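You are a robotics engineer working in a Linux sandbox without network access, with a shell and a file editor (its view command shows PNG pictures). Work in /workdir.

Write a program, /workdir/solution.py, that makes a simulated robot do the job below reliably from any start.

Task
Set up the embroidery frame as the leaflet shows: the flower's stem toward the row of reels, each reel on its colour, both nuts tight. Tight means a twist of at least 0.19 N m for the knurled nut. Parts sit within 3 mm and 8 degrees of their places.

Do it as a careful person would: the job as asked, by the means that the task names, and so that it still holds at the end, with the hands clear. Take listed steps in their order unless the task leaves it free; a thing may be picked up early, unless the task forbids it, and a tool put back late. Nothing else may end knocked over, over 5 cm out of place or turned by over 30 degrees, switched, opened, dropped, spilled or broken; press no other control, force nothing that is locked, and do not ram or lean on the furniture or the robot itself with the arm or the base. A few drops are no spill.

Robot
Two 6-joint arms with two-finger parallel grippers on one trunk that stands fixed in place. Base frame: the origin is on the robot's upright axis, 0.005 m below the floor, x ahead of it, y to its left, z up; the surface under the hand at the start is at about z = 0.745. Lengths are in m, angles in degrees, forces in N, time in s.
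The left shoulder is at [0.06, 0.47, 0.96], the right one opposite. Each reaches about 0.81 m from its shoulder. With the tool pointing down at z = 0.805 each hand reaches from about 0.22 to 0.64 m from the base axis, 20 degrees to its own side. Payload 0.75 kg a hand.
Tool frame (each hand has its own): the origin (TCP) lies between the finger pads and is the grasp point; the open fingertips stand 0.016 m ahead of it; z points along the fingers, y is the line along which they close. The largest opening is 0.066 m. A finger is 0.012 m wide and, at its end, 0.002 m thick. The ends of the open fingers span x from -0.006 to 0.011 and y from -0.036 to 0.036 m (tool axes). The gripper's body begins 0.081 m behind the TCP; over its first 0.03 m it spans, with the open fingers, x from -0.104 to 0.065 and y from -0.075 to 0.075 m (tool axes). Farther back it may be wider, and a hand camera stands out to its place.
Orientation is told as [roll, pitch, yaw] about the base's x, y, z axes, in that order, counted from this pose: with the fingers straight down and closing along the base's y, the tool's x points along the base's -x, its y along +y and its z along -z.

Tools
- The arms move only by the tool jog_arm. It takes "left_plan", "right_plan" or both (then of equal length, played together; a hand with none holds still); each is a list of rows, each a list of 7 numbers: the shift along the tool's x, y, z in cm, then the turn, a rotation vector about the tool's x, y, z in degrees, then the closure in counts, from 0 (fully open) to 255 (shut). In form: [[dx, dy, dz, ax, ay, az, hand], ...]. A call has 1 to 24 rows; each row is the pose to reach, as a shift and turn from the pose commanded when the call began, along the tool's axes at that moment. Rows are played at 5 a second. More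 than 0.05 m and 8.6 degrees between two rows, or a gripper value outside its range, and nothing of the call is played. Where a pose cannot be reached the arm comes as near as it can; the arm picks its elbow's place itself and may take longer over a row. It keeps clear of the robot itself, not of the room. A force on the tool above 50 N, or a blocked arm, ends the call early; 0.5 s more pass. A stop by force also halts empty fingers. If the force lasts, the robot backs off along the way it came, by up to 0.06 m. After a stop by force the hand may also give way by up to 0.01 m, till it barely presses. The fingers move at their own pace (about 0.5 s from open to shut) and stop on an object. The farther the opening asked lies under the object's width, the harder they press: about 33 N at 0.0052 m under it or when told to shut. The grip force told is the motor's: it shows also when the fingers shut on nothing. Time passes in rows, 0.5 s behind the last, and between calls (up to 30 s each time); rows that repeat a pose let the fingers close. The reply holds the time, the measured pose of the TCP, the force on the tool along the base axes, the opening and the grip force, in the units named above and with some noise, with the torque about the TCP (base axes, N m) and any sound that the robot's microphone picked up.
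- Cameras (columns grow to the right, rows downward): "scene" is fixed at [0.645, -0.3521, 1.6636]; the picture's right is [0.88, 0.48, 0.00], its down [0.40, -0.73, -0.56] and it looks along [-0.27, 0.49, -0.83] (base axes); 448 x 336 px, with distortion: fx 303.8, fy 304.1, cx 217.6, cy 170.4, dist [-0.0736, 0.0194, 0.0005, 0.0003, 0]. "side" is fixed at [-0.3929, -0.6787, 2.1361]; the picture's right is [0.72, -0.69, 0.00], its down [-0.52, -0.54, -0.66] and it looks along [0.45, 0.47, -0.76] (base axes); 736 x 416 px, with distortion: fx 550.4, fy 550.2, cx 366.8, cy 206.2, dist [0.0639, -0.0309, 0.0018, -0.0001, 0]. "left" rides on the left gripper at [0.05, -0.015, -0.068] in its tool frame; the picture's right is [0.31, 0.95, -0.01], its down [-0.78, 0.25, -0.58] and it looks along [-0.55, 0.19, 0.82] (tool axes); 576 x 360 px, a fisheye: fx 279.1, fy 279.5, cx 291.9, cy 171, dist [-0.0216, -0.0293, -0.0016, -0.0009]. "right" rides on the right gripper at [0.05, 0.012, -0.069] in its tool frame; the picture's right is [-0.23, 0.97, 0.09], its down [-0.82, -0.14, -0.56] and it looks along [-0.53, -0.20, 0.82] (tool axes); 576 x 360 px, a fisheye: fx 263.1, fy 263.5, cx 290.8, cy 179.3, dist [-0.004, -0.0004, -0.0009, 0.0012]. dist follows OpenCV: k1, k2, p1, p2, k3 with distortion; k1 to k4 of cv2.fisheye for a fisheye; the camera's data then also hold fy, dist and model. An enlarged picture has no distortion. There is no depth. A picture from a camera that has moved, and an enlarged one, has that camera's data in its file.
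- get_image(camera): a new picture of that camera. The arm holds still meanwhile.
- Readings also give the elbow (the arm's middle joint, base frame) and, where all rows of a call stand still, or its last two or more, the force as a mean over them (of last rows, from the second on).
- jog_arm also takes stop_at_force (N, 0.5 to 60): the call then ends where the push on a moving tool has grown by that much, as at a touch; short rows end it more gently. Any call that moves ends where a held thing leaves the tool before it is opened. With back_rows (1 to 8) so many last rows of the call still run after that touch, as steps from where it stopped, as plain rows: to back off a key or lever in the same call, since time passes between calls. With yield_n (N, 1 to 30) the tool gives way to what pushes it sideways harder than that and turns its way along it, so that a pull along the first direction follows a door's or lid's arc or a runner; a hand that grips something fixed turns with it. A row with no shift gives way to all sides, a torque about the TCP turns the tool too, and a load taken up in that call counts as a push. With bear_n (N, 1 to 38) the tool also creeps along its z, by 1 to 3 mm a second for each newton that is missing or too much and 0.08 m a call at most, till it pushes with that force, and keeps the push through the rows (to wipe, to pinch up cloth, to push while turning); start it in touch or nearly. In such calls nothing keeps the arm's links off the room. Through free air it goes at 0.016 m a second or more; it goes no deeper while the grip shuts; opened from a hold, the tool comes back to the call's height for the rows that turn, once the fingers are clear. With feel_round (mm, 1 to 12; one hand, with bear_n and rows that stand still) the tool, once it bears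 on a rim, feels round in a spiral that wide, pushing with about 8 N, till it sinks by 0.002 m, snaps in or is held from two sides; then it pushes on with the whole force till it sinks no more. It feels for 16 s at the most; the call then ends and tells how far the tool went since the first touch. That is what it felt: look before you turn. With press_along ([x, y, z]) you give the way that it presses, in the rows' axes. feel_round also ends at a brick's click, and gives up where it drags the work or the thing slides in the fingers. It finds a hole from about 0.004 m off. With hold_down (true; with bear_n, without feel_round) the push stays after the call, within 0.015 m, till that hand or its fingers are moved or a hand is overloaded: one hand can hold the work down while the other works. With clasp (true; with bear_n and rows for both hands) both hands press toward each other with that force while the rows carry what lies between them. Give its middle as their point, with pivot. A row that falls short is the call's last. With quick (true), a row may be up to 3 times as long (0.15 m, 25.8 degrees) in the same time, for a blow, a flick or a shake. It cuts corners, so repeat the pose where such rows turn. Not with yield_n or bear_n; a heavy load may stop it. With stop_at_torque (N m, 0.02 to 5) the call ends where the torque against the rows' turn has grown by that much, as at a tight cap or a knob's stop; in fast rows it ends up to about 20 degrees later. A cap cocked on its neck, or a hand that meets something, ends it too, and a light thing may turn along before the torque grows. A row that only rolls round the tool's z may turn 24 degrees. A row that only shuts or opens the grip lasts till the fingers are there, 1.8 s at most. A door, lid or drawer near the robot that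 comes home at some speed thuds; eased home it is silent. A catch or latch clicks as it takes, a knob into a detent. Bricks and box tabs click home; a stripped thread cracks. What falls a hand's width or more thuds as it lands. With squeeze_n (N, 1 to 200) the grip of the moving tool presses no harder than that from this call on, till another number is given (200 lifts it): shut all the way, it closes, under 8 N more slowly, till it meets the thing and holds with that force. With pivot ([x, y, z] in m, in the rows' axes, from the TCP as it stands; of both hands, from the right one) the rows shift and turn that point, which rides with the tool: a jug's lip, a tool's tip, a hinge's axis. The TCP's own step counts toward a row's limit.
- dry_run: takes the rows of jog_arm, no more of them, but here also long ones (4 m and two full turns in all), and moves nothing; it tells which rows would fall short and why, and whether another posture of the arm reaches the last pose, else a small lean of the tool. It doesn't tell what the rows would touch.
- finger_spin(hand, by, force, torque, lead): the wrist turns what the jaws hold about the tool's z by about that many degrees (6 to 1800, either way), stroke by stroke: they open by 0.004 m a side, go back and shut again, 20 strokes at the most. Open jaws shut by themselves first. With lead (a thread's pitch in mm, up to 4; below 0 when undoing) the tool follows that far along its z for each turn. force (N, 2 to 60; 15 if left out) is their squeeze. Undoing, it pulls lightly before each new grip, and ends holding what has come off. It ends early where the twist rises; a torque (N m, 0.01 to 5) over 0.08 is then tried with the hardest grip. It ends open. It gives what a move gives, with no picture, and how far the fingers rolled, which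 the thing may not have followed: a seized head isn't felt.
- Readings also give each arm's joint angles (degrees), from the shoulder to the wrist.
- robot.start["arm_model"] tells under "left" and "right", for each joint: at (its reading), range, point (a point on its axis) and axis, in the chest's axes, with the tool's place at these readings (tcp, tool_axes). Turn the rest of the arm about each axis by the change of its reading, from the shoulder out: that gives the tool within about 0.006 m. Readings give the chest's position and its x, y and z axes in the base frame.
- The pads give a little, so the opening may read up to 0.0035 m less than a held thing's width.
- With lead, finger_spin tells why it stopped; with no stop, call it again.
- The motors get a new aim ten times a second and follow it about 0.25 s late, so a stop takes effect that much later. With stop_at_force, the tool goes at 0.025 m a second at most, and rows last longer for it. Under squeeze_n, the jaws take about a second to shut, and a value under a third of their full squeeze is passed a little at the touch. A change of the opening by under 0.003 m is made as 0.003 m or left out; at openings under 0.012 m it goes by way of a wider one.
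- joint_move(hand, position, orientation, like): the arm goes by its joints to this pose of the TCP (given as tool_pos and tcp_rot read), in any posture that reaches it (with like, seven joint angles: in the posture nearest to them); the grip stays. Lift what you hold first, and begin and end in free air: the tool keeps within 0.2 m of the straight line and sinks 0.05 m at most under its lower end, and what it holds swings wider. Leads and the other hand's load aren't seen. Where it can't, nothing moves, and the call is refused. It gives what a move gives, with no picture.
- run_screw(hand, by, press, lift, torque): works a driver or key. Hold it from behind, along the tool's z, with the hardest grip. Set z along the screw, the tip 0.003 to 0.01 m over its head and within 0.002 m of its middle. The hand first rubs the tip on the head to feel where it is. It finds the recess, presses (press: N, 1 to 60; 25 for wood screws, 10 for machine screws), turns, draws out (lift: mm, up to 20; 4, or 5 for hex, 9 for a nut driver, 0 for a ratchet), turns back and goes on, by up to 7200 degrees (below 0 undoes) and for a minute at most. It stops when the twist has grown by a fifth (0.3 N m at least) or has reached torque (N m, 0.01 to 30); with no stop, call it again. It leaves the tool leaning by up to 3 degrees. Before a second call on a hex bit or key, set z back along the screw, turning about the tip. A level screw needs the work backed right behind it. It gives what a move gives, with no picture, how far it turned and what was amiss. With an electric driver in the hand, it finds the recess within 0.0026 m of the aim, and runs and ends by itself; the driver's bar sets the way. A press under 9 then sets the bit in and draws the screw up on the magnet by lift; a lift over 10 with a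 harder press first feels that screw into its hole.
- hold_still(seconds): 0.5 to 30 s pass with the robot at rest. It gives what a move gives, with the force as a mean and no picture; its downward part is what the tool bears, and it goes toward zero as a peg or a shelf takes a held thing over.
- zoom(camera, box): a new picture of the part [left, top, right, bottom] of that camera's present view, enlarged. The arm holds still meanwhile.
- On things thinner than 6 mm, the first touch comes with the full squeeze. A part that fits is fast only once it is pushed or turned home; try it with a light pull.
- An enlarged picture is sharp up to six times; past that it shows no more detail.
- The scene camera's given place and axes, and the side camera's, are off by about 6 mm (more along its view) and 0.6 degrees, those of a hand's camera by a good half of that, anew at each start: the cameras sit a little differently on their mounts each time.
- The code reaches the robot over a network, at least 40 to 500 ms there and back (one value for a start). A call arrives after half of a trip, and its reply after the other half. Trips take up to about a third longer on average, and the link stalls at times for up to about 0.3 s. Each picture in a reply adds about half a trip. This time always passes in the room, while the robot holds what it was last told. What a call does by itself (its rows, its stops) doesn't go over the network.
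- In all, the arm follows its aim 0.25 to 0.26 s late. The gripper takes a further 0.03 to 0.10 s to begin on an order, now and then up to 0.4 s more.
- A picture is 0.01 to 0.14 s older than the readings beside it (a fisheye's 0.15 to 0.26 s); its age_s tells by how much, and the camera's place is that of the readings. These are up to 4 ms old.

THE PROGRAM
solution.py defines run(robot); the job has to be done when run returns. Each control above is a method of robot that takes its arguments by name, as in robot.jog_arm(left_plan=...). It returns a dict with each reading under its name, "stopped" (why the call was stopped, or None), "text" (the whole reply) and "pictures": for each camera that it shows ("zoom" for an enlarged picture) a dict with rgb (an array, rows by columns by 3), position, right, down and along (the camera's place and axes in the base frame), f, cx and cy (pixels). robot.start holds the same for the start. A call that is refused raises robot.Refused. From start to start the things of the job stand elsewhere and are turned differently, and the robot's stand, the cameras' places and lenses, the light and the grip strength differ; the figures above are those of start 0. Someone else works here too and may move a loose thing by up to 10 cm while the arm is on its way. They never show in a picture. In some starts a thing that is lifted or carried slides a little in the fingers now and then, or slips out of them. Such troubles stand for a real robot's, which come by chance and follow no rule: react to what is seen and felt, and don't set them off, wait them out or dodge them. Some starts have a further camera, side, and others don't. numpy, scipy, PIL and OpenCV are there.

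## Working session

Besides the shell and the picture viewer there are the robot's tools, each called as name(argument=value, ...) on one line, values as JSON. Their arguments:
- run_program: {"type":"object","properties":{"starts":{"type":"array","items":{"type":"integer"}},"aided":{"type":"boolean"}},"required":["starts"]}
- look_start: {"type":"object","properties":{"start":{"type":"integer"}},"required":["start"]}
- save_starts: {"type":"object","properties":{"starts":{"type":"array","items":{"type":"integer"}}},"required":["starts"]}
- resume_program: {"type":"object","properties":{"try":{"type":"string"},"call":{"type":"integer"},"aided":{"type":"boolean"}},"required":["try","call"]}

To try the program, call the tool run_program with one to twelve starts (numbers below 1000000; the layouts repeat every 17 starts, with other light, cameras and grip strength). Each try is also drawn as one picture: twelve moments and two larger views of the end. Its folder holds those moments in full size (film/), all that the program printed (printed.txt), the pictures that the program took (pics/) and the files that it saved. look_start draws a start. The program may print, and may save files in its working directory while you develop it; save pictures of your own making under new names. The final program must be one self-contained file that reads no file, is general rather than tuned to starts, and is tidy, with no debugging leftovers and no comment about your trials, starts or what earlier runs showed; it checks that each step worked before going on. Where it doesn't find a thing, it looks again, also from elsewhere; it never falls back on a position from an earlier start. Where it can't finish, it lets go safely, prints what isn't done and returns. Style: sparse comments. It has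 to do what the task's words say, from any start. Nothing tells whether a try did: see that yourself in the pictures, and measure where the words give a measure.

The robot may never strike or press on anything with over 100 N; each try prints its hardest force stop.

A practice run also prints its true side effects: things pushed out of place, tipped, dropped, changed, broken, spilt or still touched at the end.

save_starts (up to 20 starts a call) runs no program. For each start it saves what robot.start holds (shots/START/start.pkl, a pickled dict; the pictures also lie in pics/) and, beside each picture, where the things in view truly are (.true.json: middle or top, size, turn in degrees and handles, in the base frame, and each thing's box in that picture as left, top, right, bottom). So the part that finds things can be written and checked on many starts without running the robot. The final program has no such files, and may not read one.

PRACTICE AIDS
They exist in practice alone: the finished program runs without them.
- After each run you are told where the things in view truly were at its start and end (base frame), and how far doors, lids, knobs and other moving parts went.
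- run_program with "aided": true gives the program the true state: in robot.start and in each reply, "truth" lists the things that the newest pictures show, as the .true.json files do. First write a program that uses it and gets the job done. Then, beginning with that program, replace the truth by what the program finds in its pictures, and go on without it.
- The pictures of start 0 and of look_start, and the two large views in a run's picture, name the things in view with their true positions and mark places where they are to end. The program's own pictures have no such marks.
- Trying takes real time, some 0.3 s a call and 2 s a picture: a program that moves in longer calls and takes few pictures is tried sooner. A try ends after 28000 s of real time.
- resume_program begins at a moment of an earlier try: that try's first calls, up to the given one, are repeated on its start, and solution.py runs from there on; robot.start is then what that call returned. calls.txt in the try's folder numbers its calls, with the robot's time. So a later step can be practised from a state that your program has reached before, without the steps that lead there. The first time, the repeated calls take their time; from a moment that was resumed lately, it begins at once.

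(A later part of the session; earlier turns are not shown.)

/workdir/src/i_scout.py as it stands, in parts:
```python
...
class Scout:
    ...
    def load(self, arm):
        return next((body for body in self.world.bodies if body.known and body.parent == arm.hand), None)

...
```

run_program(starts=[105,116,107,109,113,115,117,119,120,121,125,131], aided=true)

```text
start 105: the program ran to its end; ended at 1375 s after 654 calls; force stops 0; side effects: none; picture: runs/027_start105/film.png
truly, at the start (base frame, m): hoop frame base middle [0.436, 0.092, 0.792], turned -82.0 degrees; frame post middle [0.454, -0.301, 0.759], turned -130.0 degrees; frame post middle [0.634, -0.282, 0.759], turned -114.0 degrees; hoop cradle middle [0.306, 0.342, 0.744], turned -66.0 degrees; hooped flower embroidery middle [0.57, -0.125, 0.741], turned -47.0 degrees; clamp ring middle [0.598, 0.41, 0.738], turned 45.0 degrees; pink floss reel middle [0.293, -0.003, 0.753], turned -71.0 degrees; green floss reel middle [0.517, -0.309, 0.753], turned 152.0 degrees; yellow floss reel middle [0.312, -0.061, 0.753], turned -66.0 degrees; pincushion middle [0.406, -0.086, 0.752], turned -154.0 degrees; knurled nut middle [0.416, -0.253, 0.741], turned -148.0 degrees; knurled nut middle [0.353, -0.282, 0.741], turned -55.0 degrees; embroidery frame leaflet middle [0.725, 0.024, 0.866], turned -81.0 degrees
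truly, at the end (base frame, m): hoop frame base middle [0.436, 0.089, 0.792], turned -83.0 degrees; frame post middle [0.458, 0.185, 0.783], turned -92.0 degrees; frame post middle [0.48, 0.002, 0.783], turned -77.0 degrees; hoop cradle middle [0.469, 0.093, 0.819], turned 97.0 degrees; hooped flower embroidery middle [0.469, 0.094, 0.821], turned -83.0 degrees; clamp ring middle [0.469, 0.093, 0.835], turned 97.0 degrees; pink floss reel middle [0.346, 0.182, 0.777], turned -5.0 degrees; green floss reel middle [0.352, 0.136, 0.777], turned -50.0 degrees; yellow floss reel middle [0.358, 0.09, 0.777], turned -43.0 degrees; pincushion middle [0.373, 0.004, 0.777], turned -162.0 degrees; knurled nut middle [0.48, 0.002, 0.848], turned 133.0 degrees; knurled nut middle [0.458, 0.185, 0.848], turned -14.0 degrees; grey thread cone middle [0.637, -0.394, 0.791], turned -31.0 degrees; blank card middle [0.501, -0.677, 0.746], turned -72.0 degrees
The frame is set up.
calls 654, real 1756 s, cpu 66 s

start 116: the program ran to its end; ended at 1339 s after 626 calls; force stops 0; side effects: none; picture: runs/027_start116/film.png
truly, at the start (base frame, m): hoop frame base middle [0.405, 0.166, 0.805], turned -89.0 degrees; frame post middle [0.339, -0.16, 0.772], turned -85.0 degrees; frame post middle [0.248, -0.085, 0.772], turned -98.0 degrees; hoop cradle middle [0.262, 0.444, 0.756], turned -94.0 degrees; hooped flower embroidery middle [0.478, -0.103, 0.754], turned -63.0 degrees; clamp ring middle [0.58, 0.434, 0.751], turned 39.0 degrees; yellow floss reel middle [0.224, -0.008, 0.765], turned 143.0 degrees; green floss reel middle [0.43, -0.231, 0.765], turned -125.0 degrees; pink floss reel middle [0.24, 0.081, 0.765], turned -117.0 degrees;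 pincushion middle [0.351, -0.051, 0.765], turned -86.0 degrees; knurled nut middle [0.225, -0.24, 0.754], turned -134.0 degrees; knurled nut middle [0.335, -0.27, 0.754], turned -113.0 degrees; embroidery frame leaflet middle [0.653, 0.059, 0.878], turned -89.0 degrees; grey thread cone middle [0.387, 0.673, 0.804], turned -76.0 degrees
truly, at the end (base frame, m): hoop frame base middle [0.406, 0.166, 0.805], turned -89.0 degrees; frame post middle [0.438, 0.26, 0.797], turned -114.0 degrees; frame post middle [0.441, 0.073, 0.797], turned -51.0 degrees; hoop cradle middle [0.439, 0.166, 0.833], turned -89.0 degrees; hooped flower embroidery middle [0.439, 0.167, 0.835], turned -90.0 degrees; clamp ring middle [0.44, 0.166, 0.849], turned -89.0 degrees; yellow floss reel middle [0.326, 0.27, 0.791], turned -96.0 degrees; green floss reel middle [0.326, 0.222, 0.791], turned -94.0 degrees; pink floss reel middle [0.328, 0.175, 0.791], turned 1.0 degrees; pincushion middle [0.333, 0.087, 0.79], turned -40.0 degrees; knurled nut middle [0.441, 0.072, 0.862], turned 160.0 degrees; knurled nut middle [0.438, 0.26, 0.862], turned -6.0 degrees; blank card middle [0.308, -0.603, 0.759], turned -102.0 degrees; grey thread cone middle [0.387, 0.673, 0.804], turned -76.0 degrees; pattern card middle [0.561, -0.632, 0.759], turned -70.0 degrees
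The frame is set up.
calls 626, real 1588 s, cpu 91 s

start 107: the program ran to its end; ended at 1476 s after 780 calls; force stops 0; side effects: none; picture: runs/027_start107/film.png
truly, at the start (base frame, m): hoop frame base middle [0.412, 0.07, 0.796], turned 172.0 degrees; frame post middle [0.41, -0.308, 0.761], turned -61.0 degrees; frame post middle [0.388, -0.146, 0.761], turned -18.0 degrees; hoop cradle middle [0.361, 0.332, 0.745], turned -106.0 degrees; hooped flower embroidery middle [0.513, -0.183, 0.743], turned -63.0 degrees; clamp ring middle [0.567, 0.362, 0.74], turned -46.0 degrees; green floss reel middle [0.397, -0.209, 0.755], turned 39.0 degrees; yellow floss reel middle [0.306, -0.108, 0.755], turned 176.0 degrees; pink floss reel middle [0.376, -0.371, 0.755], turned -121.0 degrees; pincushion middle [0.323, -0.287, 0.754], turned -2.0 degrees; knurled nut middle [0.396, -0.253, 0.743], turned 138.0 degrees; knurled nut middle [0.471, -0.3, 0.743], turned -12.0 degrees; embroidery frame leaflet middle [0.726, -0.061, 0.867], turned -90.0 degrees; black thread cone middle [0.499, -0.511, 0.796], turned -155.0 degrees
truly, at the end (base frame, m): hoop frame base middle [0.42, 0.073, 0.796], turned 172.0 degrees; frame post middle [0.32, 0.053, 0.787], turned -54.0 degrees; frame post middle [0.511, 0.026, 0.787], turned -56.0 degrees; hoop cradle middle [0.415, 0.039, 0.825], turned -8.0 degrees; hooped flower embroidery middle [0.417, 0.039, 0.827], turned 175.0 degrees; clamp ring middle [0.415, 0.039, 0.841], turned -8.0 degrees; green floss reel middle [0.538, 0.139, 0.781], turned 47.0 degrees; yellow floss reel middle [0.489, 0.146, 0.781], turned -177.0 degrees; pink floss reel middle [0.442, 0.152, 0.781], turned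 -144.0 degrees; pincushion middle [0.351, 0.16, 0.78], turned 66.0 degrees; knurled nut middle [0.511, 0.026, 0.854], turned 178.0 degrees; knurled nut middle [0.32, 0.052, 0.854], turned -47.0 degrees; black thread cone middle [0.499, -0.511, 0.796], turned -155.0 degrees; blank card middle [0.361, -0.663, 0.748], turned -81.0 degrees; pencil cup middle [0.555, 0.596, 0.782], turned -145.0 degrees
The frame is set up.
calls 780, real 1766 s, cpu 69 s

start 109: the program ran to its end; ended at 1338 s after 628 calls; force stops 0; side effects: none; picture: runs/027_start109/film.png
truly, at the start (base frame, m): hoop frame base middle [0.471, 0.04, 0.791], turned -102.0 degrees; frame post middle [0.43, -0.326, 0.759], turned 98.0 degrees; frame post middle [0.372, -0.151, 0.759], turned -13.0 degrees; hoop cradle middle [0.391, 0.332, 0.744], turned -96.0 degrees; hooped flower embroidery middle [0.504, -0.199, 0.742], turned -67.0 degrees; clamp ring middle [0.658, 0.327, 0.739], turned -174.0 degrees; green floss reel middle [0.272, -0.307, 0.753], turned 37.0 degrees; pink floss reel middle [0.337, -0.119, 0.753], turned -121.0 degrees; yellow floss reel middle [0.328, -0.185, 0.753], turned -130.0 degrees; pincushion middle [0.295, -0.231, 0.752], turned 2.0 degrees; knurled nut middle [0.283, -0.09, 0.741], turned 99.0 degrees; knurled nut middle [0.349, -0.278, 0.741], turned -170.0 degrees; embroidery frame leaflet middle [0.718, -0.057, 0.867], turned -96.0 degrees
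truly, at the end (base frame, m): hoop frame base middle [0.473, 0.038, 0.791], turned -103.0 degrees; frame post middle [0.485, -0.056, 0.782], turned 176.0 degrees; frame post middle [0.523, 0.117, 0.782], turned -27.0 degrees; hoop cradle middle [0.504, 0.03, 0.817], turned 78.0 degrees; hooped flower embroidery middle [0.505, 0.031, 0.819], turned -102.0 degrees; clamp ring middle [0.505, 0.03, 0.832], turned 77.0 degrees; green floss reel middle [0.422, 0.15, 0.776], turned 143.0 degrees; pink floss reel middle [0.413, 0.106, 0.776], turned -149.0 degrees; yellow floss reel middle [0.403, 0.063, 0.776], turned -52.0 degrees; pincushion middle [0.389, -0.019, 0.776], turned 35.0 degrees; knurled nut middle [0.524, 0.117, 0.844], turned 152.0 degrees; knurled nut middle [0.485, -0.056, 0.844], turned -80.0 degrees; black thread cone middle [0.423, 0.607, 0.794], turned -134.0 degrees; blank card middle [0.273, -0.67, 0.747], turned -85.0 degrees
The frame is set up.
calls 628, real 1653 s, cpu 55 s

start 113: the program ran to its end; ended at 1221 s after 630 calls; force stops 0; side effects: none; picture: runs/027_start113/film.png
truly, at the start (base frame, m): hoop frame base middle [0.453, -0.122, 0.789], turned -78.0 degrees; frame post middle [0.39, -0.531, 0.757], turned -85.0 degrees; frame post middle [0.52, -0.526, 0.757], turned -98.0 degrees; hoop cradle middle [0.362, 0.163, 0.743], turned -83.0 degrees; hooped flower embroidery middle [0.6, -0.316, 0.74], turned -85.0 degrees; clamp ring middle [0.559, 0.218, 0.737], turned 109.0 degrees; pink floss reel middle [0.414, -0.312, 0.751], turned -68.0 degrees; green floss reel middle [0.479, -0.337, 0.751], turned -157.0 degrees; yellow floss reel middle [0.43, -0.418, 0.751], turned -93.0 degrees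; pincushion middle [0.634, -0.223, 0.751], turned 20.0 degrees; knurled nut middle [0.646, -0.488, 0.74], turned 38.0 degrees; knurled nut middle [0.567, -0.489, 0.74], turned 162.0 degrees; embroidery frame leaflet middle [0.763, -0.17, 0.865], turned -80.0 degrees
truly, at the end (base frame, m): hoop frame base middle [0.451, -0.12, 0.789], turned -80.0 degrees; frame post middle [0.499, -0.202, 0.781], turned -45.0 degrees; frame post middle [0.466, -0.028, 0.781], turned -14.0 degrees; hoop cradle middle [0.483, -0.115, 0.815], turned -79.0 degrees; hooped flower embroidery middle [0.482, -0.114, 0.817], turned -79.0 degrees; clamp ring middle [0.483, -0.114, 0.83], turned 101.0 degrees; pink floss reel middle [0.36, -0.037, 0.775], turned -57.0 degrees; green floss reel middle [0.368, -0.08, 0.775], turned -130.0 degrees; yellow floss reel middle [0.377, -0.124, 0.775], turned -52.0 degrees; pincushion middle [0.395, -0.206, 0.774], turned 90.0 degrees; knurled nut middle [0.499, -0.202, 0.843], turned 47.0 degrees; knurled nut middle [0.467, -0.027, 0.843], turned -135.0 degrees; chalk box middle [0.362, 0.61, 0.754], turned -164.0 degrees; bead box middle [0.253, 0.591, 0.741], turned -72.0 degrees; mailer leaflet middle [0.631, 0.586, 0.865], turned -80.0 degrees; pink mailer right inner wall middle [0.299, 0.707, 0.734], turned to 0.0 degrees (shut 90.0, open 0.0)
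truly, parts that move: pink mailer right inner wall turns from 90 (shut) to 0 (open) degrees: 0 at the start, 0 to 0 on the way, 0 at the end
The frame is set up.
calls 630, real 1669 s, cpu 100 s

start 115: the program ran to its end; ended at 1193 s after 636 calls; force stops 0; side effects: none; picture: runs/027_start115/film.png
truly, at the start (base frame, m): hoop frame base middle [0.447, 0.178, 0.802], turned -97.0 degrees; frame post middle [0.284, -0.088, 0.77], turned -93.0 degrees; frame post middle [0.278, 0.121, 0.77], turned -174.0 degrees; hoop cradle middle [0.384, 0.432, 0.755], turned -66.0 degrees; hooped flower embroidery middle [0.49, -0.115, 0.753], turned -48.0 degrees; clamp ring middle [0.63, 0.424, 0.75], turned 165.0 degrees; yellow floss reel middle [0.26, -0.183, 0.764], turned -55.0 degrees; pink floss reel middle [0.51, -0.265, 0.764], turned 118.0 degrees; green floss reel middle [0.318, -0.039, 0.764], turned 47.0 degrees; pincushion middle [0.369, -0.126, 0.763], turned -174.0 degrees; knurled nut middle [0.286, 0.046, 0.753], turned 99.0 degrees; knurled nut middle [0.312, -0.182, 0.753], turned -85.0 degrees; embroidery frame leaflet middle [0.714, 0.028, 0.878], turned -95.0 degrees
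truly, at the end (base frame, m): hoop frame base middle [0.446, 0.179, 0.802], turned -97.0 degrees; frame post middle [0.468, 0.086, 0.794], turned -59.0 degrees; frame post middle [0.488, 0.263, 0.794], turned -165.0 degrees; hoop cradle middle [0.479, 0.175, 0.828], turned -97.0 degrees; hooped flower embroidery middle [0.478, 0.176, 0.83], turned -96.0 degrees; clamp ring middle [0.478, 0.175, 0.843], turned 83.0 degrees; yellow floss reel middle [0.383, 0.286, 0.788], turned 43.0 degrees; pink floss reel middle [0.379, 0.241, 0.788], turned -151.0 degrees; green floss reel middle [0.374, 0.198, 0.788], turned 40.0 degrees; pincushion middle [0.367, 0.113, 0.787], turned 163.0 degrees; knurled nut middle [0.468, 0.087, 0.856], turned 102.0 degrees; knurled nut middle [0.489, 0.263, 0.856], turned -144.0 degrees; blank card middle [0.36, -0.606, 0.758], turned -60.0 degrees
The frame is set up.
calls 636, real 1438 s, cpu 102 s

start 117: the program ran to its end; ended at 1256 s after 593 calls; force stops 0; side effects: none; picture: runs/027_start117/film.png
truly, at the start (base frame, m): hoop frame base middle [0.415, 0.02, 0.79], turned 104.0 degrees; frame post middle [0.379, -0.378, 0.757], turned 65.0 degrees; frame post middle [0.322, -0.167, 0.757], turned -49.0 degrees; hoop cradle middle [0.266, 0.283, 0.742], turned -77.0 degrees; hooped flower embroidery middle [0.562, -0.222, 0.74], turned -37.0 degrees; clamp ring middle [0.514, 0.276, 0.736], turned 17.0 degrees; yellow floss reel middle [0.449, -0.377, 0.751], turned 85.0 degrees; pink floss reel middle [0.363, -0.246, 0.751], turned -118.0 degrees; green floss reel middle [0.421, -0.322, 0.751], turned -36.0 degrees; pincushion middle [0.542, 0.162, 0.75], turned 21.0 degrees; knurled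 nut middle [0.383, -0.16, 0.739], turned -107.0 degrees; knurled nut middle [0.528, -0.344, 0.739], turned -34.0 degrees; embroidery frame leaflet middle [0.717, -0.017, 0.864], turned -78.0 degrees
truly, at the end (base frame, m): hoop frame base middle [0.414, 0.019, 0.79], turned 105.0 degrees; frame post middle [0.358, 0.101, 0.782], turned -176.0 degrees; frame post middle [0.406, -0.078, 0.782], turned -64.0 degrees; hoop cradle middle [0.382, 0.01, 0.818], turned -75.0 degrees; hooped flower embroidery middle [0.383, 0.011, 0.82], turned 99.0 degrees; clamp ring middle [0.382, 0.011, 0.833], turned -75.0 degrees; yellow floss reel middle [0.516, -0.059, 0.776], turned 175.0 degrees; pink floss reel middle [0.503, -0.015, 0.776], turned -144.0 degrees; green floss reel middle [0.492, 0.029, 0.776], turned 78.0 degrees; pincushion middle [0.466, 0.112, 0.775], turned 21.0 degrees; knurled nut middle [0.405, -0.079, 0.846], turned -19.0 degrees; knurled nut middle [0.358, 0.1, 0.846], turned 35.0 degrees; chalk box middle [0.293, 0.751, 0.76], turned -68.0 degrees; mailer leaflet middle [0.563, 0.735, 0.864], turned -78.0 degrees
The frame is set up.
calls 593, real 1621 s, cpu 60 s

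start 119: the program ran to its end; ended at 1234 s after 609 calls; force stops 0; side effects: none; picture: runs/027_start119/film.png
truly, at the start (base frame, m): hoop frame base middle [0.461, 0.187, 0.799], turned -85.0 degrees; frame post middle [0.381, -0.148, 0.768], turned -134.0 degrees; frame post middle [0.34, -0.019, 0.768], turned -80.0 degrees; hoop cradle middle [0.336, 0.491, 0.754], turned -85.0 degrees; hooped flower embroidery middle [0.515, -0.099, 0.752], turned -62.0 degrees; clamp ring middle [0.679, 0.453, 0.75], turned -81.0 degrees; yellow floss reel middle [0.332, 0.045, 0.763], turned 160.0 degrees; green floss reel middle [0.284, -0.124, 0.763], turned -112.0 degrees; pink floss reel middle [0.404, -0.199, 0.763], turned -35.0 degrees; pincushion middle [0.497, -0.205, 0.762], turned -62.0 degrees; knurled nut middle [0.302, -0.197, 0.752], turned 152.0 degrees; knurled nut middle [0.438, -0.239, 0.752], turned -72.0 degrees
truly, at the end (base frame, m): hoop frame base middle [0.461, 0.19, 0.799], turned -87.0 degrees; frame post middle [0.496, 0.106, 0.791], turned -71.0 degrees; frame post middle [0.486, 0.276, 0.791], turned -47.0 degrees; hoop cradle middle [0.491, 0.191, 0.824], turned -87.0 degrees; hooped flower embroidery middle [0.491, 0.191, 0.826], turned -87.0 degrees; clamp ring middle [0.491, 0.192, 0.838], turned -87.0 degrees; yellow floss reel middle [0.385, 0.28, 0.785], turned -166.0 degrees; green floss reel middle [0.387, 0.237, 0.785], turned -124.0 degrees; pink floss reel middle [0.39, 0.195, 0.785], turned -47.0 degrees; pincushion middle [0.398, 0.116, 0.785], turned -89.0 degrees; knurled nut middle [0.487, 0.276, 0.85], turned 80.0 degrees; knurled nut middle [0.496, 0.107, 0.85], turned 156.0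 degrees; blank card middle [0.342, -0.542, 0.758], turned -85.0 degrees; grey thread cone middle [0.627, -0.367, 0.803], turned -111.0 degrees
The frame is set up.
calls 609, real 1513 s, cpu 96 s

start 120: the program ran to its end; ended at 1436 s after 752 calls; force stops 0; side effects: none; picture: runs/027_start120/film.png
truly, at the start (base frame, m): hoop frame base middle [0.494, 0.039, 0.806], turned -119.0 degrees; frame post middle [0.355, -0.245, 0.772], turned 156.0 degrees; frame post middle [0.255, -0.325, 0.772], turned -134.0 degrees; hoop cradle middle [0.51, 0.362, 0.756], turned -119.0 degrees; hooped flower embroidery middle [0.502, -0.223, 0.754], turned -71.0 degrees; clamp ring middle [0.731, 0.302, 0.751], turned 17.0 degrees; pink floss reel middle [0.34, -0.288, 0.765], turned 118.0 degrees; green floss reel middle [0.48, -0.384, 0.765], turned 94.0 degrees; yellow floss reel middle [0.298, -0.063, 0.765], turned -101.0 degrees; pincushion middle [0.385, -0.38, 0.765], turned 8.0 degrees; knurled nut middle [0.263, -0.22, 0.753], turned -66.0 degrees; knurled nut middle [0.34, -0.345, 0.753], turned 173.0 degrees; black thread cone middle [0.461, -0.56, 0.808], turned -163.0 degrees; blank card middle [0.231, -0.692, 0.758], turned -117.0 degrees; pattern card middle [0.481, -0.743, 0.758], turned -77.0 degrees
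truly, at the end (base frame, m): hoop frame base middle [0.496, 0.039, 0.806], turned -119.0 degrees; frame post middle [0.479, -0.061, 0.797], turned 172.0 degrees; frame post middle [0.574, 0.106, 0.797], turned -108.0 degrees; hoop cradle middle [0.526, 0.022, 0.835], turned 61.0 degrees; hooped flower embroidery middle [0.526, 0.022, 0.837], turned -120.0 degrees; clamp ring middle [0.526, 0.022, 0.851], turned 61.0 degrees; pink floss reel middle [0.479, 0.171, 0.791], turned 164.0 degrees; green floss reel middle [0.455, 0.129, 0.791], turned 109.0 degrees; yellow floss reel middle [0.432, 0.088, 0.791], turned -113.0 degrees; pincushion middle [0.391, 0.007, 0.79], turned 98.0 degrees; knurled nut middle [0.573, 0.106, 0.864], turned 31.0 degrees; knurled nut middle [0.479, -0.061, 0.864], turned -103.0 degrees; black thread cone middle [0.461, -0.56, 0.808], turned -163.0 degrees; blank card middle [0.231, -0.692, 0.758], turned -117.0 degrees
The frame is set up.
calls 752, real 1966 s, cpu 65 s

start 121: the program ran to its end; ended at 1612 s after 919 calls; force stops 0; side effects: none; picture: runs/027_start121/film.png
truly, at the start (base frame, m): hoop frame base middle [0.48, -0.008, 0.79], turned -108.0 degrees; frame post middle [0.293, -0.093, 0.76], turned 7.0 degrees; frame post middle [0.206, -0.373, 0.76], turned 160.0 degrees; hoop cradle middle [0.377, 0.298, 0.747], turned -96.0 degrees; hooped flower embroidery middle [0.461, -0.249, 0.745], turned -171.0 degrees; clamp ring middle [0.725, 0.225, 0.742], turned -38.0 degrees; pink floss reel middle [0.34, -0.237, 0.755], turned -144.0 degrees; green floss reel middle [0.254, -0.276, 0.755], turned 14.0 degrees; yellow floss reel middle [0.45, -0.446, 0.755], turned 149.0 degrees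; pincushion middle [0.427, -0.391, 0.754], turned -172.0 degrees; knurled nut middle [0.364, -0.399, 0.744], turned -169.0 degrees; knurled nut middle [0.27, -0.36, 0.744], turned 40.0 degrees; embroidery frame leaflet middle [0.677, -0.216, 0.87], turned -100.0 degrees
truly, at the end (base frame, m): hoop frame base middle [0.47, -0.003, 0.79], turned -109.0 degrees; frame post middle [0.525, 0.066, 0.783], turned 20.0 degrees; frame post middle [0.472, -0.091, 0.783], turned 84.0 degrees; hoop cradle middle [0.498, -0.012, 0.815], turned 71.0 degrees; hooped flower embroidery middle [0.499, -0.012, 0.817], turned -108.0 degrees; clamp ring middle [0.498, -0.012, 0.829], turned -109.0 degrees; pink floss reel middle [0.433, 0.107, 0.777], turned -49.0 degrees; green floss reel middle [0.42, 0.068, 0.777], turned -66.0 degrees; yellow floss reel middle [0.407, 0.028, 0.777], turned -105.0 degrees; pincushion middle [0.386, -0.048, 0.776], turned -130.0 degrees; knurled nut middle [0.472, -0.092, 0.841], turned -64.0 degrees; knurled nut middle [0.525, 0.066, 0.841], turned -56.0 degrees; pencil cup middle [0.514, 0.514, 0.785], turned -66.0 degrees; bead box middle [0.483, 0.709, 0.746], turned 87.0 degrees
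The frame is set up.
calls 919, real 2260 s, cpu 107 s

start 125: the program ran to its end; ended at 1440 s after 825 calls; force stops 0; side effects: none; picture: runs/027_start125/film.png
truly, at the start (base frame, m): hoop frame base middle [0.42, 0.202, 0.788], turned -75.0 degrees; frame post middle [0.304, -0.047, 0.757], turned -108.0 degrees; frame post middle [0.595, -0.139, 0.757], turned -97.0 degrees; hoop cradle middle [0.306, 0.451, 0.743], turned -89.0 degrees; hooped flower embroidery middle [0.599, 0.521, 0.741], turned -41.0 degrees; clamp ring middle [0.523, -0.012, 0.738], turned 54.0 degrees; yellow floss reel middle [0.349, -0.081, 0.752], turned -66.0 degrees; pink floss reel middle [0.487, -0.147, 0.752], turned 4.0 degrees; green floss reel middle [0.419, -0.071, 0.752], turned 140.0 degrees; pincushion middle [0.406, -0.161, 0.751], turned -94.0 degrees; knurled nut middle [0.288, 0.047, 0.741], turned -172.0 degrees; knurled nut middle [0.338, -0.163, 0.741], turned -30.0 degrees; embroidery frame leaflet middle [0.73, 0.144, 0.866], turned -82.0 degrees
truly, at the end (base frame, m): hoop frame base middle [0.422, 0.196, 0.788], turned -75.0 degrees; frame post middle [0.474, 0.121, 0.78], turned -33.0 degrees; frame post middle [0.431, 0.287, 0.78], turned 7.0 degrees; hoop cradle middle [0.452, 0.204, 0.814], turned -75.0 degrees; hooped flower embroidery middle [0.451, 0.205, 0.816], turned -75.0 degrees; clamp ring middle [0.452, 0.203, 0.829], turned 105.0 degrees; yellow floss reel middle [0.327, 0.27, 0.775], turned -109.0 degrees; pink floss reel middle [0.338, 0.228, 0.775], turned 79.0 degrees; green floss reel middle [0.35, 0.187, 0.775], turned -130.0 degrees; pincushion middle [0.374, 0.109, 0.774], turned -19.0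 degrees; knurled nut middle [0.43, 0.287, 0.84], turned -24.0 degrees; knurled nut middle [0.474, 0.12, 0.84], turned 109.0 degrees; blank card middle [0.428, -0.539, 0.746], turned -119.0 degrees; pencil cup middle [0.328, 0.708, 0.781], turned -125.0 degrees
The frame is set up.
calls 825, real 2193 s, cpu 74 s

start 131: the program ran to its end; ended at 1772 s after 831 calls; force stops 0; side effects: none; picture: runs/027_start131/film.png
truly, at the start (base frame, m): hoop frame base middle [0.473, 0.049, 0.803], turned 174.0 degrees; frame post middle [0.343, -0.183, 0.769], turned -107.0 degrees; frame post middle [0.31, -0.242, 0.769], turned -120.0 degrees; hoop cradle middle [0.434, 0.348, 0.754], turned -83.0 degrees; hooped flower embroidery middle [0.713, 0.37, 0.752], turned -7.0 degrees; clamp ring middle [0.533, -0.218, 0.748], turned 84.0 degrees; green floss reel middle [0.457, -0.379, 0.763], turned 5.0 degrees; pink floss reel middle [0.422, -0.236, 0.763], turned 153.0 degrees; yellow floss reel middle [0.583, -0.377, 0.763], turned 61.0 degrees; pincushion middle [0.371, -0.358, 0.762], turned -11.0 degrees; knurled nut middle [0.362, -0.287, 0.751], turned -85.0 degrees; knurled nut middle [0.431, -0.139, 0.751], turned 44.0 degrees
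truly, at the end (base frame, m): hoop frame base middle [0.478, 0.056, 0.803], turned 172.0 degrees; frame post middle [0.566, 0.009, 0.794], turned 171.0 degrees; frame post middle [0.38, 0.036, 0.794], turned -143.0 degrees; hoop cradle middle [0.474, 0.023, 0.83], turned -8.0 degrees; hooped flower embroidery middle [0.474, 0.023, 0.832], turned 172.0 degrees; clamp ring middle [0.474, 0.022, 0.846], turned 171.0 degrees; green floss reel middle [0.591, 0.119, 0.788], turned 118.0 degrees; pink floss reel middle [0.545, 0.125, 0.788], turned -139.0 degrees; yellow floss reel middle [0.499, 0.131, 0.788], turned 144.0 degrees; pincushion middle [0.411, 0.139, 0.787], turned 102.0 degrees; knurled nut middle [0.381, 0.036, 0.859], turned -106.0 degrees; knurled nut middle [0.565, 0.009, 0.859], turned -156.0 degrees; grey thread cone middle [0.545, 0.572, 0.801], turned 110.0 degrees; blank card middle [0.334, -0.713, 0.756], turned -90.0 degrees
The frame is set up.
calls 831, real 2299 s, cpu 106 s
```

```bash
cd /workdir && export OMP_NUM_THREADS=1 OPENBLAS_NUM_THREADS=1; ls runs/027_start117; cat dev/tq3.py; python3 dev/tq3.py 027 | cut -c1-200; grep -H "TROUBLE\|TIPPED\|REFUSED\|RETRIEVE" runs/027_*/dbg.txt | sed 's/runs.027_start//; s/.dbg.txt//' | cut -c1-150; grep -c SURVEY runs/027_*/dbg.txt | tr '\n' ' '
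```

```text
calls.txt
dbg.txt
film
film.png
log.pkl
pics
printed.txt
snap.pkl
solution.py
# true yaw of the nut against the base around each final turn
import pickle,glob,sys,numpy as np
for f in sorted(glob.glob('/workdir/runs/%s*/log.pkl'%sys.argv[1])):
    L=pickle.load(open(f,'rb'));out=[]
    def yaw(i,h):
        r=L[i][2];p=np.array(r[h+'_tool_pos']);ns=[t for t in r.get('truth',[]) if t['name']=='knurled nut' and np.linalg.norm(t['centre']-p)<.03];bs=[t for t in r.get('truth',[]) if t['name']=='hoop frame base']
        return (ns[0]['yaw'] if ns else np.nan),(bs[0]['yaw'] if bs else np.nan)
    W=lambda a:(a+180)%360-180
    for i,(n,k,r) in enumerate(L):
        if 'stop_at_torque' in k and 'refused' not in r and (k['stop_at_torque']>.2 or r['stopped']):
            h='left' if 'left_plan' in k else 'right'
            a,b=yaw(i-1,h),yaw(i+1,h);db=-W(b[1]-a[1]);dn=-W(b[0]-a[0])-db
            tilt=np.hypot(*r[h+'_tcp_rot'][:2])
            out.append(f"{k['stop_at_torque']}{'S'+r['stopped'].split()[3] if r['stopped'] else ''}[n{dn:.0f} b{db:.0f} T{r[h+'_ft_torque'][2]}]"+(f' {h} {tilt:.0f}\n     ' if r['stopped'] and k['stop_at_torque']>.2 else ''))
    if out: print(f.split('/')[-2],' '.join(out))
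027_start105 0.13S10[n61 b-0 T-0.5] 0.29S5[n3 b-0 T0.02] left 11
      0.13S8[n50 b-0 T-0.05] 0.13S10[n61 b-0 T-0.33] 0.29S4[n3 b-0 T-0.27] left 24
     
027_start107 0.13S3[n17 b-0 T-0.47] 0.29S3[n1 b-1 T-0.51] left 34
      0.13S17[n122 b-0 T-0.11] 0.13S3[n15 b-0 T-0.44] 0.29S4[n1 b-0 T-0.23] left 7
     
027_start109 0.13S20[n140 b-0 T-0.25] 0.29S12[n2 b-0 T-0.14] left 3
      0.13S5[n27 b-0 T-0.25] 0.29S11[n11 b1 T-0.26] right 17
     
027_start113 0.13S16[n99 b1 T-0.37] 0.29S3[n2 b-0 T-0.09] right 14
      0.13S14[n94 b-0 T-0.22] 0.29[n1 b-0 T0.12] 0.13S3[n2 b-0 T-0.19] 0.25[n1 b-0 T0.3] 0.13S3[n0 b-0 T-0.3] 0.21S14[n1 b-0 T-0.02] right 5
     
027_start115 0.13S23[n156 b-0 T-0.26] 0.29S4[n4 b-0 T-0.07] left 1
      0.13S18[n121 b-0 T-0.15] 0.29S8[n8 b-0 T-0.34] left 1
     
027_start116 0.13S3[n5 b-0 T-0.32] 0.29S7[n3 b-0 T0.0] left 10
      0.13S5[n19 b-0 T-0.28] 0.29S3[n2 b-0 T-0.22] left 2
     
027_start117 0.13S7[n39 b-0 T-0.37] 0.29[n3 b-0 T0.27] 0.13S3[n0 b-0 T-0.2] 0.25[n1 b-0 T0.3] 0.13S3[n0 b-0 T-0.25] 0.21S10[n0 b-0 T-0.12] right 11
      0.13S11[n69 b-0 T-0.14] 0.29S6[n3 b-0 T-0.02] left 2
     
027_start119 0.13S6[n32 b-0 T-0.21] 0.29S13[n8 b-0 T-0.11] left 3
      0.13S20[n140 b-0 T-0.32] 0.29[n1 b-0 T0.41] 0.13S2[n-4 b-0 T-0.34] 0.25S12[n1 b-0 T-0.17] left 3
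     
027_start120 0.13S10[n69 b-0 T-0.27] 0.29S4[n1 b-0 T-0.2] left 28
      0.13S9[n58 b-0 T-0.2] 0.29S3[n2 b-0 T-0.25] right 15
     
027_start121 0.13S2[n0 b-0 T-0.16] 0.29[n1 b-0 T0.21] 0.13S2[n0 b-1 T-0.14] 0.25[n1 b-0 T0.28] 0.13S3[n1 b-1 T-0.2] 0.21[n1 b-0 T0.22] 0.13S2[n0 b-1 T-0.09] 0.29[n1 b-0 T0.16] 0.13S2[n0 b-0 T-0.18] 0.
      0.13S5[n17 b-0 T-0.16] 0.29[n3 b-0 T0.14] 0.13S3[n1 b-0 T-0.22] 0.25[n0 b-0 T0.19] 0.13S3[n1 b-0 T-0.17] 0.21[n1 b-0 T0.11] 0.13S3[n0 b1 T-0.23] 0.21S12[n0 b-0 T-0.06] right 2
     
027_start125 0.13S18[n103 b-0 T-0.33] 0.29S8[n2 b-0 T-0.18] left 9
      0.13S12[n83 b-0 T-0.4] 0.29[n3 b-0 T0.21] 0.13S3[n5 b-0 T-0.17] 0.25[n1 b-0 T0.2] 0.13S2[n0 b-0 T-0.24] 0.21[n1 b-0 T0.23] 0.13S2[n0 b-0 T-0.3] 0.21[n1 b-0 T0.29] 0.13S2[n0 b-0 T-0.35] 0.2S6[n0 
027_start131 0.13S11[n77 b-0 T-0.54] 0.29[n10 b-0 T0.35] 0.13S2[n0 b-1 T-0.54] 0.25S3[n0 b-0 T-0.46] left 39
      0.13S8[n45 b-0 T-0.28] 0.29S3[n2 b-0 T-0.19] left 3
     
105:[145 307s] RETRIEVE post False post err [-37.  -77.   -0.2] tilt 0.0/0
105:[145 307s] TROUBLE the post is not where it was
105:[169 357s] RETRIEVE post True post err [ 0.9 -0.2 -0.2] tilt 0.0/0
107:[53 125s] RETRIEVE green False green err [-59.1  12.2  -0.1] tilt 0.0/0
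107:[53 125s] TROUBLE the green is not where it was
115:[170 329s] RETRIEVE cushion True cushion err [ 0.5 -1.5  5.8] tilt 0.8/5
115:[172 331s] RETRIEVE cushion True cushion err [ 0.2 -0.4  1. ] tilt 4.2/5
115:[194 366s] RETRIEVE post True post err [-0.  -0.3 -0. ] tilt 0.0/0
115:[362 640s] TROUBLE the left arm was stopped in row 7 (left hand): the held thing left the tool; the commanded pose is now the measured one
117:[243 416s] RETRIEVE hoop False hoop err [72.2 -2.9 -0.9] tilt 0.0/0 yaw -36.7/-37.0
117:[243 416s] TROUBLE the hoop is not where it was
119:[142 277s] RETRIEVE cushion True cushion err [-1.  -0.3  0.4] tilt 0.7/0
121:[275 455s] RETRIEVE cradle True cradle err [-0.2 -0.2  0.1] tilt 3.8/4 yaw 72.2/73.0
121:[289 468s] RETRIEVE cradle True cradle err [-0.7  0.5 -0.1] tilt 2.3/3 yaw 72.1/72.0
121:[766 1321s] RETRIEVE nut False nut err [ 6.  -0.5  1.2] tilt 0.2/0
121:[766 1321s] TROUBLE the nut is not on its rod
125:[515 736s] TROUBLE the ring does not go on
runs/027_start105/dbg.txt:1 runs/027_start107/dbg.txt:1 runs/027_start109/dbg.txt:1 runs/027_start113/dbg.txt:1 runs/027_start115/dbg.txt:1 runs/027_start116/dbg.txt:1 runs/027_start117/dbg.txt:1 runs/027_start119/dbg.txt:1 runs/027_start120/dbg.txt:1 runs/027_start121/dbg.txt:1 runs/027_start125/dbg.txt:1 runs/027_start131/dbg.txt:1 
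```

```bash
cd /workdir && awk '/MARK advance hoop/{f=1} /MARK advance ring/{f=0} f' runs/027_start117/dbg.txt | grep -v "nudge\|moved" | cut -c1-230
```

```text
[235 398s] === MARK advance hoop
[235 398s] carry hoop right cost 1.8 tilt -18 True [0.382, 0.014, 0.812] tips 0 0 w 0.007
[239 408s]   grip left 66.0 -> 66.0 0.0
[242 416s]   grip right 19.2 -> 19.5 0.0
[243 416s]   see right  base:0.40/2 righ:0.58/86 hoop:0.03/200
[243 416s] MISSED ['hoop']
[243 416s] RETRIEVE hoop False hoop err [72.2 -2.9 -0.9] tilt 0.0/0 yaw -36.7/-37.0
[243 416s] TROUBLE the hoop is not where it was
[247 427s]   grip right 66.0 -> 66.0 0.0
[248 427s]   see right  base:0.68/92 crad:0.57/216 ring:0.63/13 hoop:0.02/178 cush:0.33/3 gree:0.25/2 post:0.74/8 post:0.63/7 nut:0.50/23 nut:0.55/22 righ:0.95/102
[248 427s]   found hoop 0 hoop err [ 1.1  0.8 -0.9] tilt 0.0/0 yaw -36.1/-37.0
[250 431s]   see right  base:0.76/123 crad:0.44/59 hoop:0.67/209 cush:0.24/4 pink:0.71/38 gree:0.59/36 yell:0.63/29 post:0.70/5 nut:0.62/24 nut:0.53/3 righ:0.95/102
[250 431s] === MARK advance hoop
[250 431s] carry hoop right cost 0.7 tilt -9 True [0.382, 0.014, 0.812] tips 0 0 w 0.007
[252 437s]   grip right 19.2 -> 19.2 0.1
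[253 437s]   see right  base:0.75/93 hoop:0.75/202 pink:0.77/62 gree:0.75/8 yell:0.80/31 nut:0.46/27 righ:0.85/87
[257 442s]   grip right 0.0 -> 6.5 30.8
[259 444s]   see right  base:0.77/102 hoop:0.89/152 pink:0.79/64 gree:0.88/8 yell:0.83/70 nut:0.50/27 righ:0.66/89 | hoop err [ 1.5 -0.3  0.2] tilt 0.4/0 yaw -37.2/-37.0 doubt 0.36
[263 457s]   see right  base:0.91/65 crad:0.64/31 ring:0.81/75 hoop:0.87/137 pink:0.72/42 gree:0.86/11 post:0.59/6 righ:0.55/89 | hoop err [0.7 0.4 0.9] tilt 0.0/0 yaw 104.3/104.0 doubt 0.30
[263 457s] enter
[265 459s]   see right  base:0.90/52 crad:0.66/33 ring:0.83/74 hoop:0.87/136 cush:0.42/5 pink:0.70/24 gree:0.77/28 post:0.60/8 righ:0.57/89 | hoop err [ 0.2 -0.3  0.4] tilt 0.4/0 yaw 104.5/104.0 doubt 0.34
[266 459s]   see left z base:0.76/150 crad:0.60/38 hoop:0.90/83 cush:0.61/11 pink:0.89/44 gree:0.92/54 yell:0.95/48 nut:0.54/25 left:0.22/165 | hoop err [ 0.1 -0.4  0.4] tilt 0.4/0 yaw 104.5/104.0 doubt 0.19
[269 462s]   see right  base:0.55/48 crad:0.51/54 ring:0.10/69 hoop:0.85/128 cush:0.13/12 pink:0.18/17 gree:0.28/18 post:0.93/9 righ:0.55/89 | hoop err [0.7 0.7 1.3] tilt 0.2/0 yaw 104.1/104.0 doubt 0.31
[269 462s] thrust hoop 0.4 [0. 0.] True [-0.4  0.5 -5.5] [-0.4  0.6 -5.3] [-0.5  0.6 -5.2] [-0.5  0.5 -5.4]
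[269 462s] entered
[271 466s]   grip right 19.2 -> 19.5 0.0
[273 468s]   see right  base:0.85/109 crad:0.27/69 ring:0.86/135 hoop:0.79/136 cush:0.68/15 pink:0.74/42 gree:0.73/32 post:0.84/5 righ:0.89/86
[273 468s] placed hoop err [-0.  -0.5 -0.1] tilt 0.3/0 yaw 104.0/104.0 [-0.3 -0.5  0.5 -0.2 -0.2 -0.3]
[273 468s] seat error [ 0.6 -0.1  0.5  0.2 -0.2 -0.3] True
```

```bash
cd /workdir && cat > dev/hy.py <<'E'
# the hoop's true turn against the base after it is placed
import pickle,glob,sys,re,numpy as np
for f in sorted(glob.glob('/workdir/runs/%s*/log.pkl'%sys.argv[1])):
    L=pickle.load(open(f,'rb'));marks=[(int(a),b) for a,b in re.findall(r'\[(\d+) \d+s\] === MARK advance (\w+)',open(f.replace('log.pkl','dbg.txt')).read())]
    if not any(b=='ring' for a,b in marks): continue
    n0=min(a for a,b in marks if b=='ring');last=None;out=[];by=None
    for i,(n,k,r) in enumerate(L):
        T={t['name']:t for t in r.get('truth',[])}
        if 'hoop frame base' in T: by=T['hoop frame base']['yaw']
        if i>=n0 and 'hooped flower embroidery' in T:
            d=(T['hooped flower embroidery']['yaw']-by+180)%360-180
            if last is None or abs(d-last)>=2: out.append(f"{i}{[b for a,b in marks if a<=i][-1][0]}:{d:.0f}");last=d
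    print(f.split('/')[-2],*out)
E
python3 dev/hy.py 027; python3 dev/hy.py 021
```

```text
027_start105 314r:0
027_start107 370r:0 566n:3
027_start109 318r:0
027_start113 291r:0
027_start115 351r:1
027_start116 314r:-1
027_start117 273r:0 479n:-3 492n:-6
027_start119 329r:0
027_start120 358r:-1
027_start121 324r:0
027_start125 319r:0
027_start131 359r:0
021_start102 328r:1
021_start103 366r:0
021_start104 296r:1 377n:-1
021_start106 341r:1
021_start108 342r:1
021_start110 332r:1
021_start111 278r:0
021_start112 307r:-1
021_start114 385r:0
021_start118 306r:1
```

```bash
cd /workdir && awk -F'[][ ]' '$2>=458 && $2<=496' runs/027_start117/dbg.txt | cut -c1-200; awk -F'[][ ]' '$2>=556 && $2<=570' runs/027_start107/dbg.txt | cut -c1-200
```

```text
[458 881s]     moved right 5 miss [-0.6  0.4  2.7 -0.2 -0.  -0.1] F [-9.9, -25.8, 1.1]
[458 881s] turn 37 0.13 stop False w 0.0255 Tz 0.13 before ((0.855, 56.0, 0), ([0.415, 0.019], 105.0))
[459 882s]   grip right 38.8 -> 38.5 0.0
[460 884s]     moved right 8 miss [-0.5 -0.5 -1.3 -0.5  0.   0.2] F [5.7, 14.2, -3.0]
[461 884s]   see right  base:0.86/44 crad:0.52/46 ring:0.58/286 hoop:0.17/75 cush:0.46/18 yell:0.65/17 post:0.69/6 nut:0.47/28 nut:0.61/43 righ:0.91/105
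[461 884s] placed nut err [-0.7 -0.2  0.7] tilt 0.5/0 [-0.3  0.3  1.4 -0.4 -0.3  0. ]
[461 884s] seat error [-0.5 -0.1  9.6  0.1 -0.5 -0. ] False
[461 884s] === MARK advance nut
[461 884s] stroke left tilt 0 43
[463 893s]     moved right 29 miss [ 0.7 -0.1  0.8 -0.2  0.1  0.1] F [9.8, -0.4, 4.6]
[464 895s]   grip right 66.0 -> 65.5 0.1
[465 900s]     moved left 21 miss [ 0.2 -1.5 -1.4 -0.3  0.3  0. ] F [1.9, -0.6, 5.3]
[466 901s]   grip left 40.8 -> 40.8 0.0
[467 901s]   see left  base:0.83/124 crad:0.46/80 ring:0.76/232 hoop:0.05/41 cush:0.57/8 pink:0.78/8 gree:0.76/18 yell:0.83/25 post:0.68/11 nut:0.77/49 left:0.82/107
[468 903s]     moved left 5 miss [-0.7 -1.5 -1.  -0.   0.4 -0.2] F [2.1, -1.5, 5.5]
[469 908s]     moved left 22 miss [-0.8 -0.8 -1.1 -0.1  0.3 -0.2] F [1.6, -1.3, 3.8]
[470 908s]   see left  base:0.88/71 crad:0.23/20 ring:0.71/126 hoop:0.32/44 cush:0.86/5 nut:0.73/62 left:0.85/107
[471 910s]   grip left 0.0 -> 25.5 31.0
[473 921s]     moved left 43 miss [ 0.4 -0.9  2.5 -0.4  0.1  0.3] F [-6.4, 7.4, 6.0]
[473 921s] turn 322 0.13 stop False w 0.0255 Tz 0.12 before ((0.855, 18.0, 0), ([0.415, 0.019], 105.0))
[474 923s]   grip left 40.8 -> 40.6 0.0
[476 933s]     moved left 44 miss [ 0.2 -0.  -0.2 -0.1  0.3 -0.2] F [0.8, -0.1, 4.2]
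[477 933s]   see left  base:0.89/70 crad:0.27/20 ring:0.68/124 hoop:0.25/44 cush:0.83/5 nut:0.72/60 left:0.87/107
[478 934s]   grip left 0.0 -> 25.5 31.0
[480 945s]     moved left 43 miss [ 0.5 -1.1  2.6 -0.4  0.2  0.2] F [-2.6, 2.8, 7.5]
[480 945s] turn 322 0.13 stop False w 0.0255 Tz 0.1 before ((0.854, 55.0, 0), ([0.415, 0.019], 105.0))
[481 946s]   grip left 40.8 -> 40.6 0.0
[483 956s]     moved left 44 miss [-0.2 -0.4 -0.8 -0.1  0.3 -0. ] F [1.8, -1.8, 3.8]
[484 956s]   see left  base:0.87/69 crad:0.20/21 ring:0.66/125 hoop:0.38/45 cush:0.86/5 nut:0.74/61 left:0.88/107
[485 958s]   grip left 0.0 -> 25.0 31.2
[487 968s]     moved left 43 miss [ 0.5 -0.9  2.9 -0.4 -0.   0.2] F [-6.9, 8.9, 6.2]
[487 968s] turn 322 0.13 stop False w 0.025 Tz 0.11 before ((0.853, 94.0, 0), ([0.415, 0.019], 105.0))
[488 969s]   grip left 40.8 -> 40.8 0.0
[490 980s]     moved left 44 miss [-0.2  0.1 -1.1  0.1  0.2 -0.1] F [-1.7, 2.6, 2.3]
[491 980s]   see left  base:0.83/69 crad:0.18/21 ring:0.66/125 hoop:0.44/43 cush:0.76/5 nut:0.75/62 left:0.87/107
[492 981s]   grip left 0.0 -> 25.5 30.7
[494 992s]     moved left 43 miss [ 0.3 -1.3  2.7 -0.4  0.1  0.2] F [-3.2, 5.1, 5.5]
[494 992s] turn 322 0.13 stop False w 0.0252 Tz 0.06 before ((0.852, 134.0, 0), ([0.414, 0.019], 105.0))
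[495 993s]   grip left 40.8 -> 40.3 0.1
[556 967s]   grip left 41.8 -> 41.6 0.1
[557 971s]     moved left 17 miss [-1.1 -0.4 -0.2 -0.3  0.2 -0.1] F [-14.5, 22.7, -0.2]
[558 971s]   see left  base:0.96/9 crad:0.68/31 ring:0.68/134 hoop:0.92/35 gree:0.79/10 nut:0.73/62 left:0.93/107
[558 971s]     nudge [ 1.2  0.1 -0.4  0.2 -0.2  0.3]
[559 972s]     moved left 1 miss [ 1.5  0.2  2.8 -0.2 -0.2  0.2] F [4.6, -6.6, 0.1]
[559 972s]     nudge [-1.6 -0.2 -3.   0.4 -0.1  0.6]
[560 973s]     moved left 1 miss [ 0.4 -1.1  2.6 -0.4 -0.3  0. ] F [3.6, -6.4, 3.4]
[560 973s]     nudge [-0.7  1.4 -2.6  0.6 -0.3  0.9]
[561 974s]     moved left 1 miss [ 0.7 -0.6  1.9 -0.3  0.   0. ] F [-2.6, 2.4, -1.9]
[561 974s]     nudge [-0.9  0.5 -2.   0.5 -0.5  0.9]
[562 975s]     moved left 1 miss [ 1.1 -0.1  1.4 -0.3  0.1 -0.1] F [8.3, -12.3, 0.9]
[562 975s]     nudge [-0.9 -0.  -1.6  0.4 -0.4  0.8]
[563 976s]     moved left 1 miss [ 0.3 -0.1  0.1 -0.2  0.1 -0.2] F [-4.6, 4.5, 2.1]
[564 977s]   grip left 0.0 -> 26.6 30.9
[565 981s]     moved left 16 miss [ 2.9  0.4  3.  -0.6  0.   1.2] F [-19.2, 12.3, 0.7]
[565 981s] turn 120 0.13 stop False w 0.0266 Tz 0.19 before ((0.857, -168.0, 0), ([0.419, 0.072], 172.0))
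[566 983s]   grip left 41.8 -> 41.6 0.0
[567 988s]     moved left 17 miss [-1.3 -1.2 -0.   0.  -0.2 -0. ] F [-15.1, 22.8, -0.4]
[568 988s]   see left  base:0.89/10 crad:0.61/31 ring:0.55/128 hoop:0.18/36 gree:0.85/7 nut:0.72/60 left:0.93/107
[568 988s]     nudge [ 1.3  1.8 -0.4 -0.   0.2  0.2]
[569 989s]     moved left 1 miss [ 1.4 -0.3  2.  -0.3 -0.1 -0.1] F [10.5, -15.7, 1.2]
[569 989s]     nudge [-1.6  0.4 -2.   0.3  0.1  0.2]
[570 990s]     moved left 1 miss [ 0.   0.3 -0.9 -0.2  0.   0.3] F [8.4, -13.5, 1.4]
```

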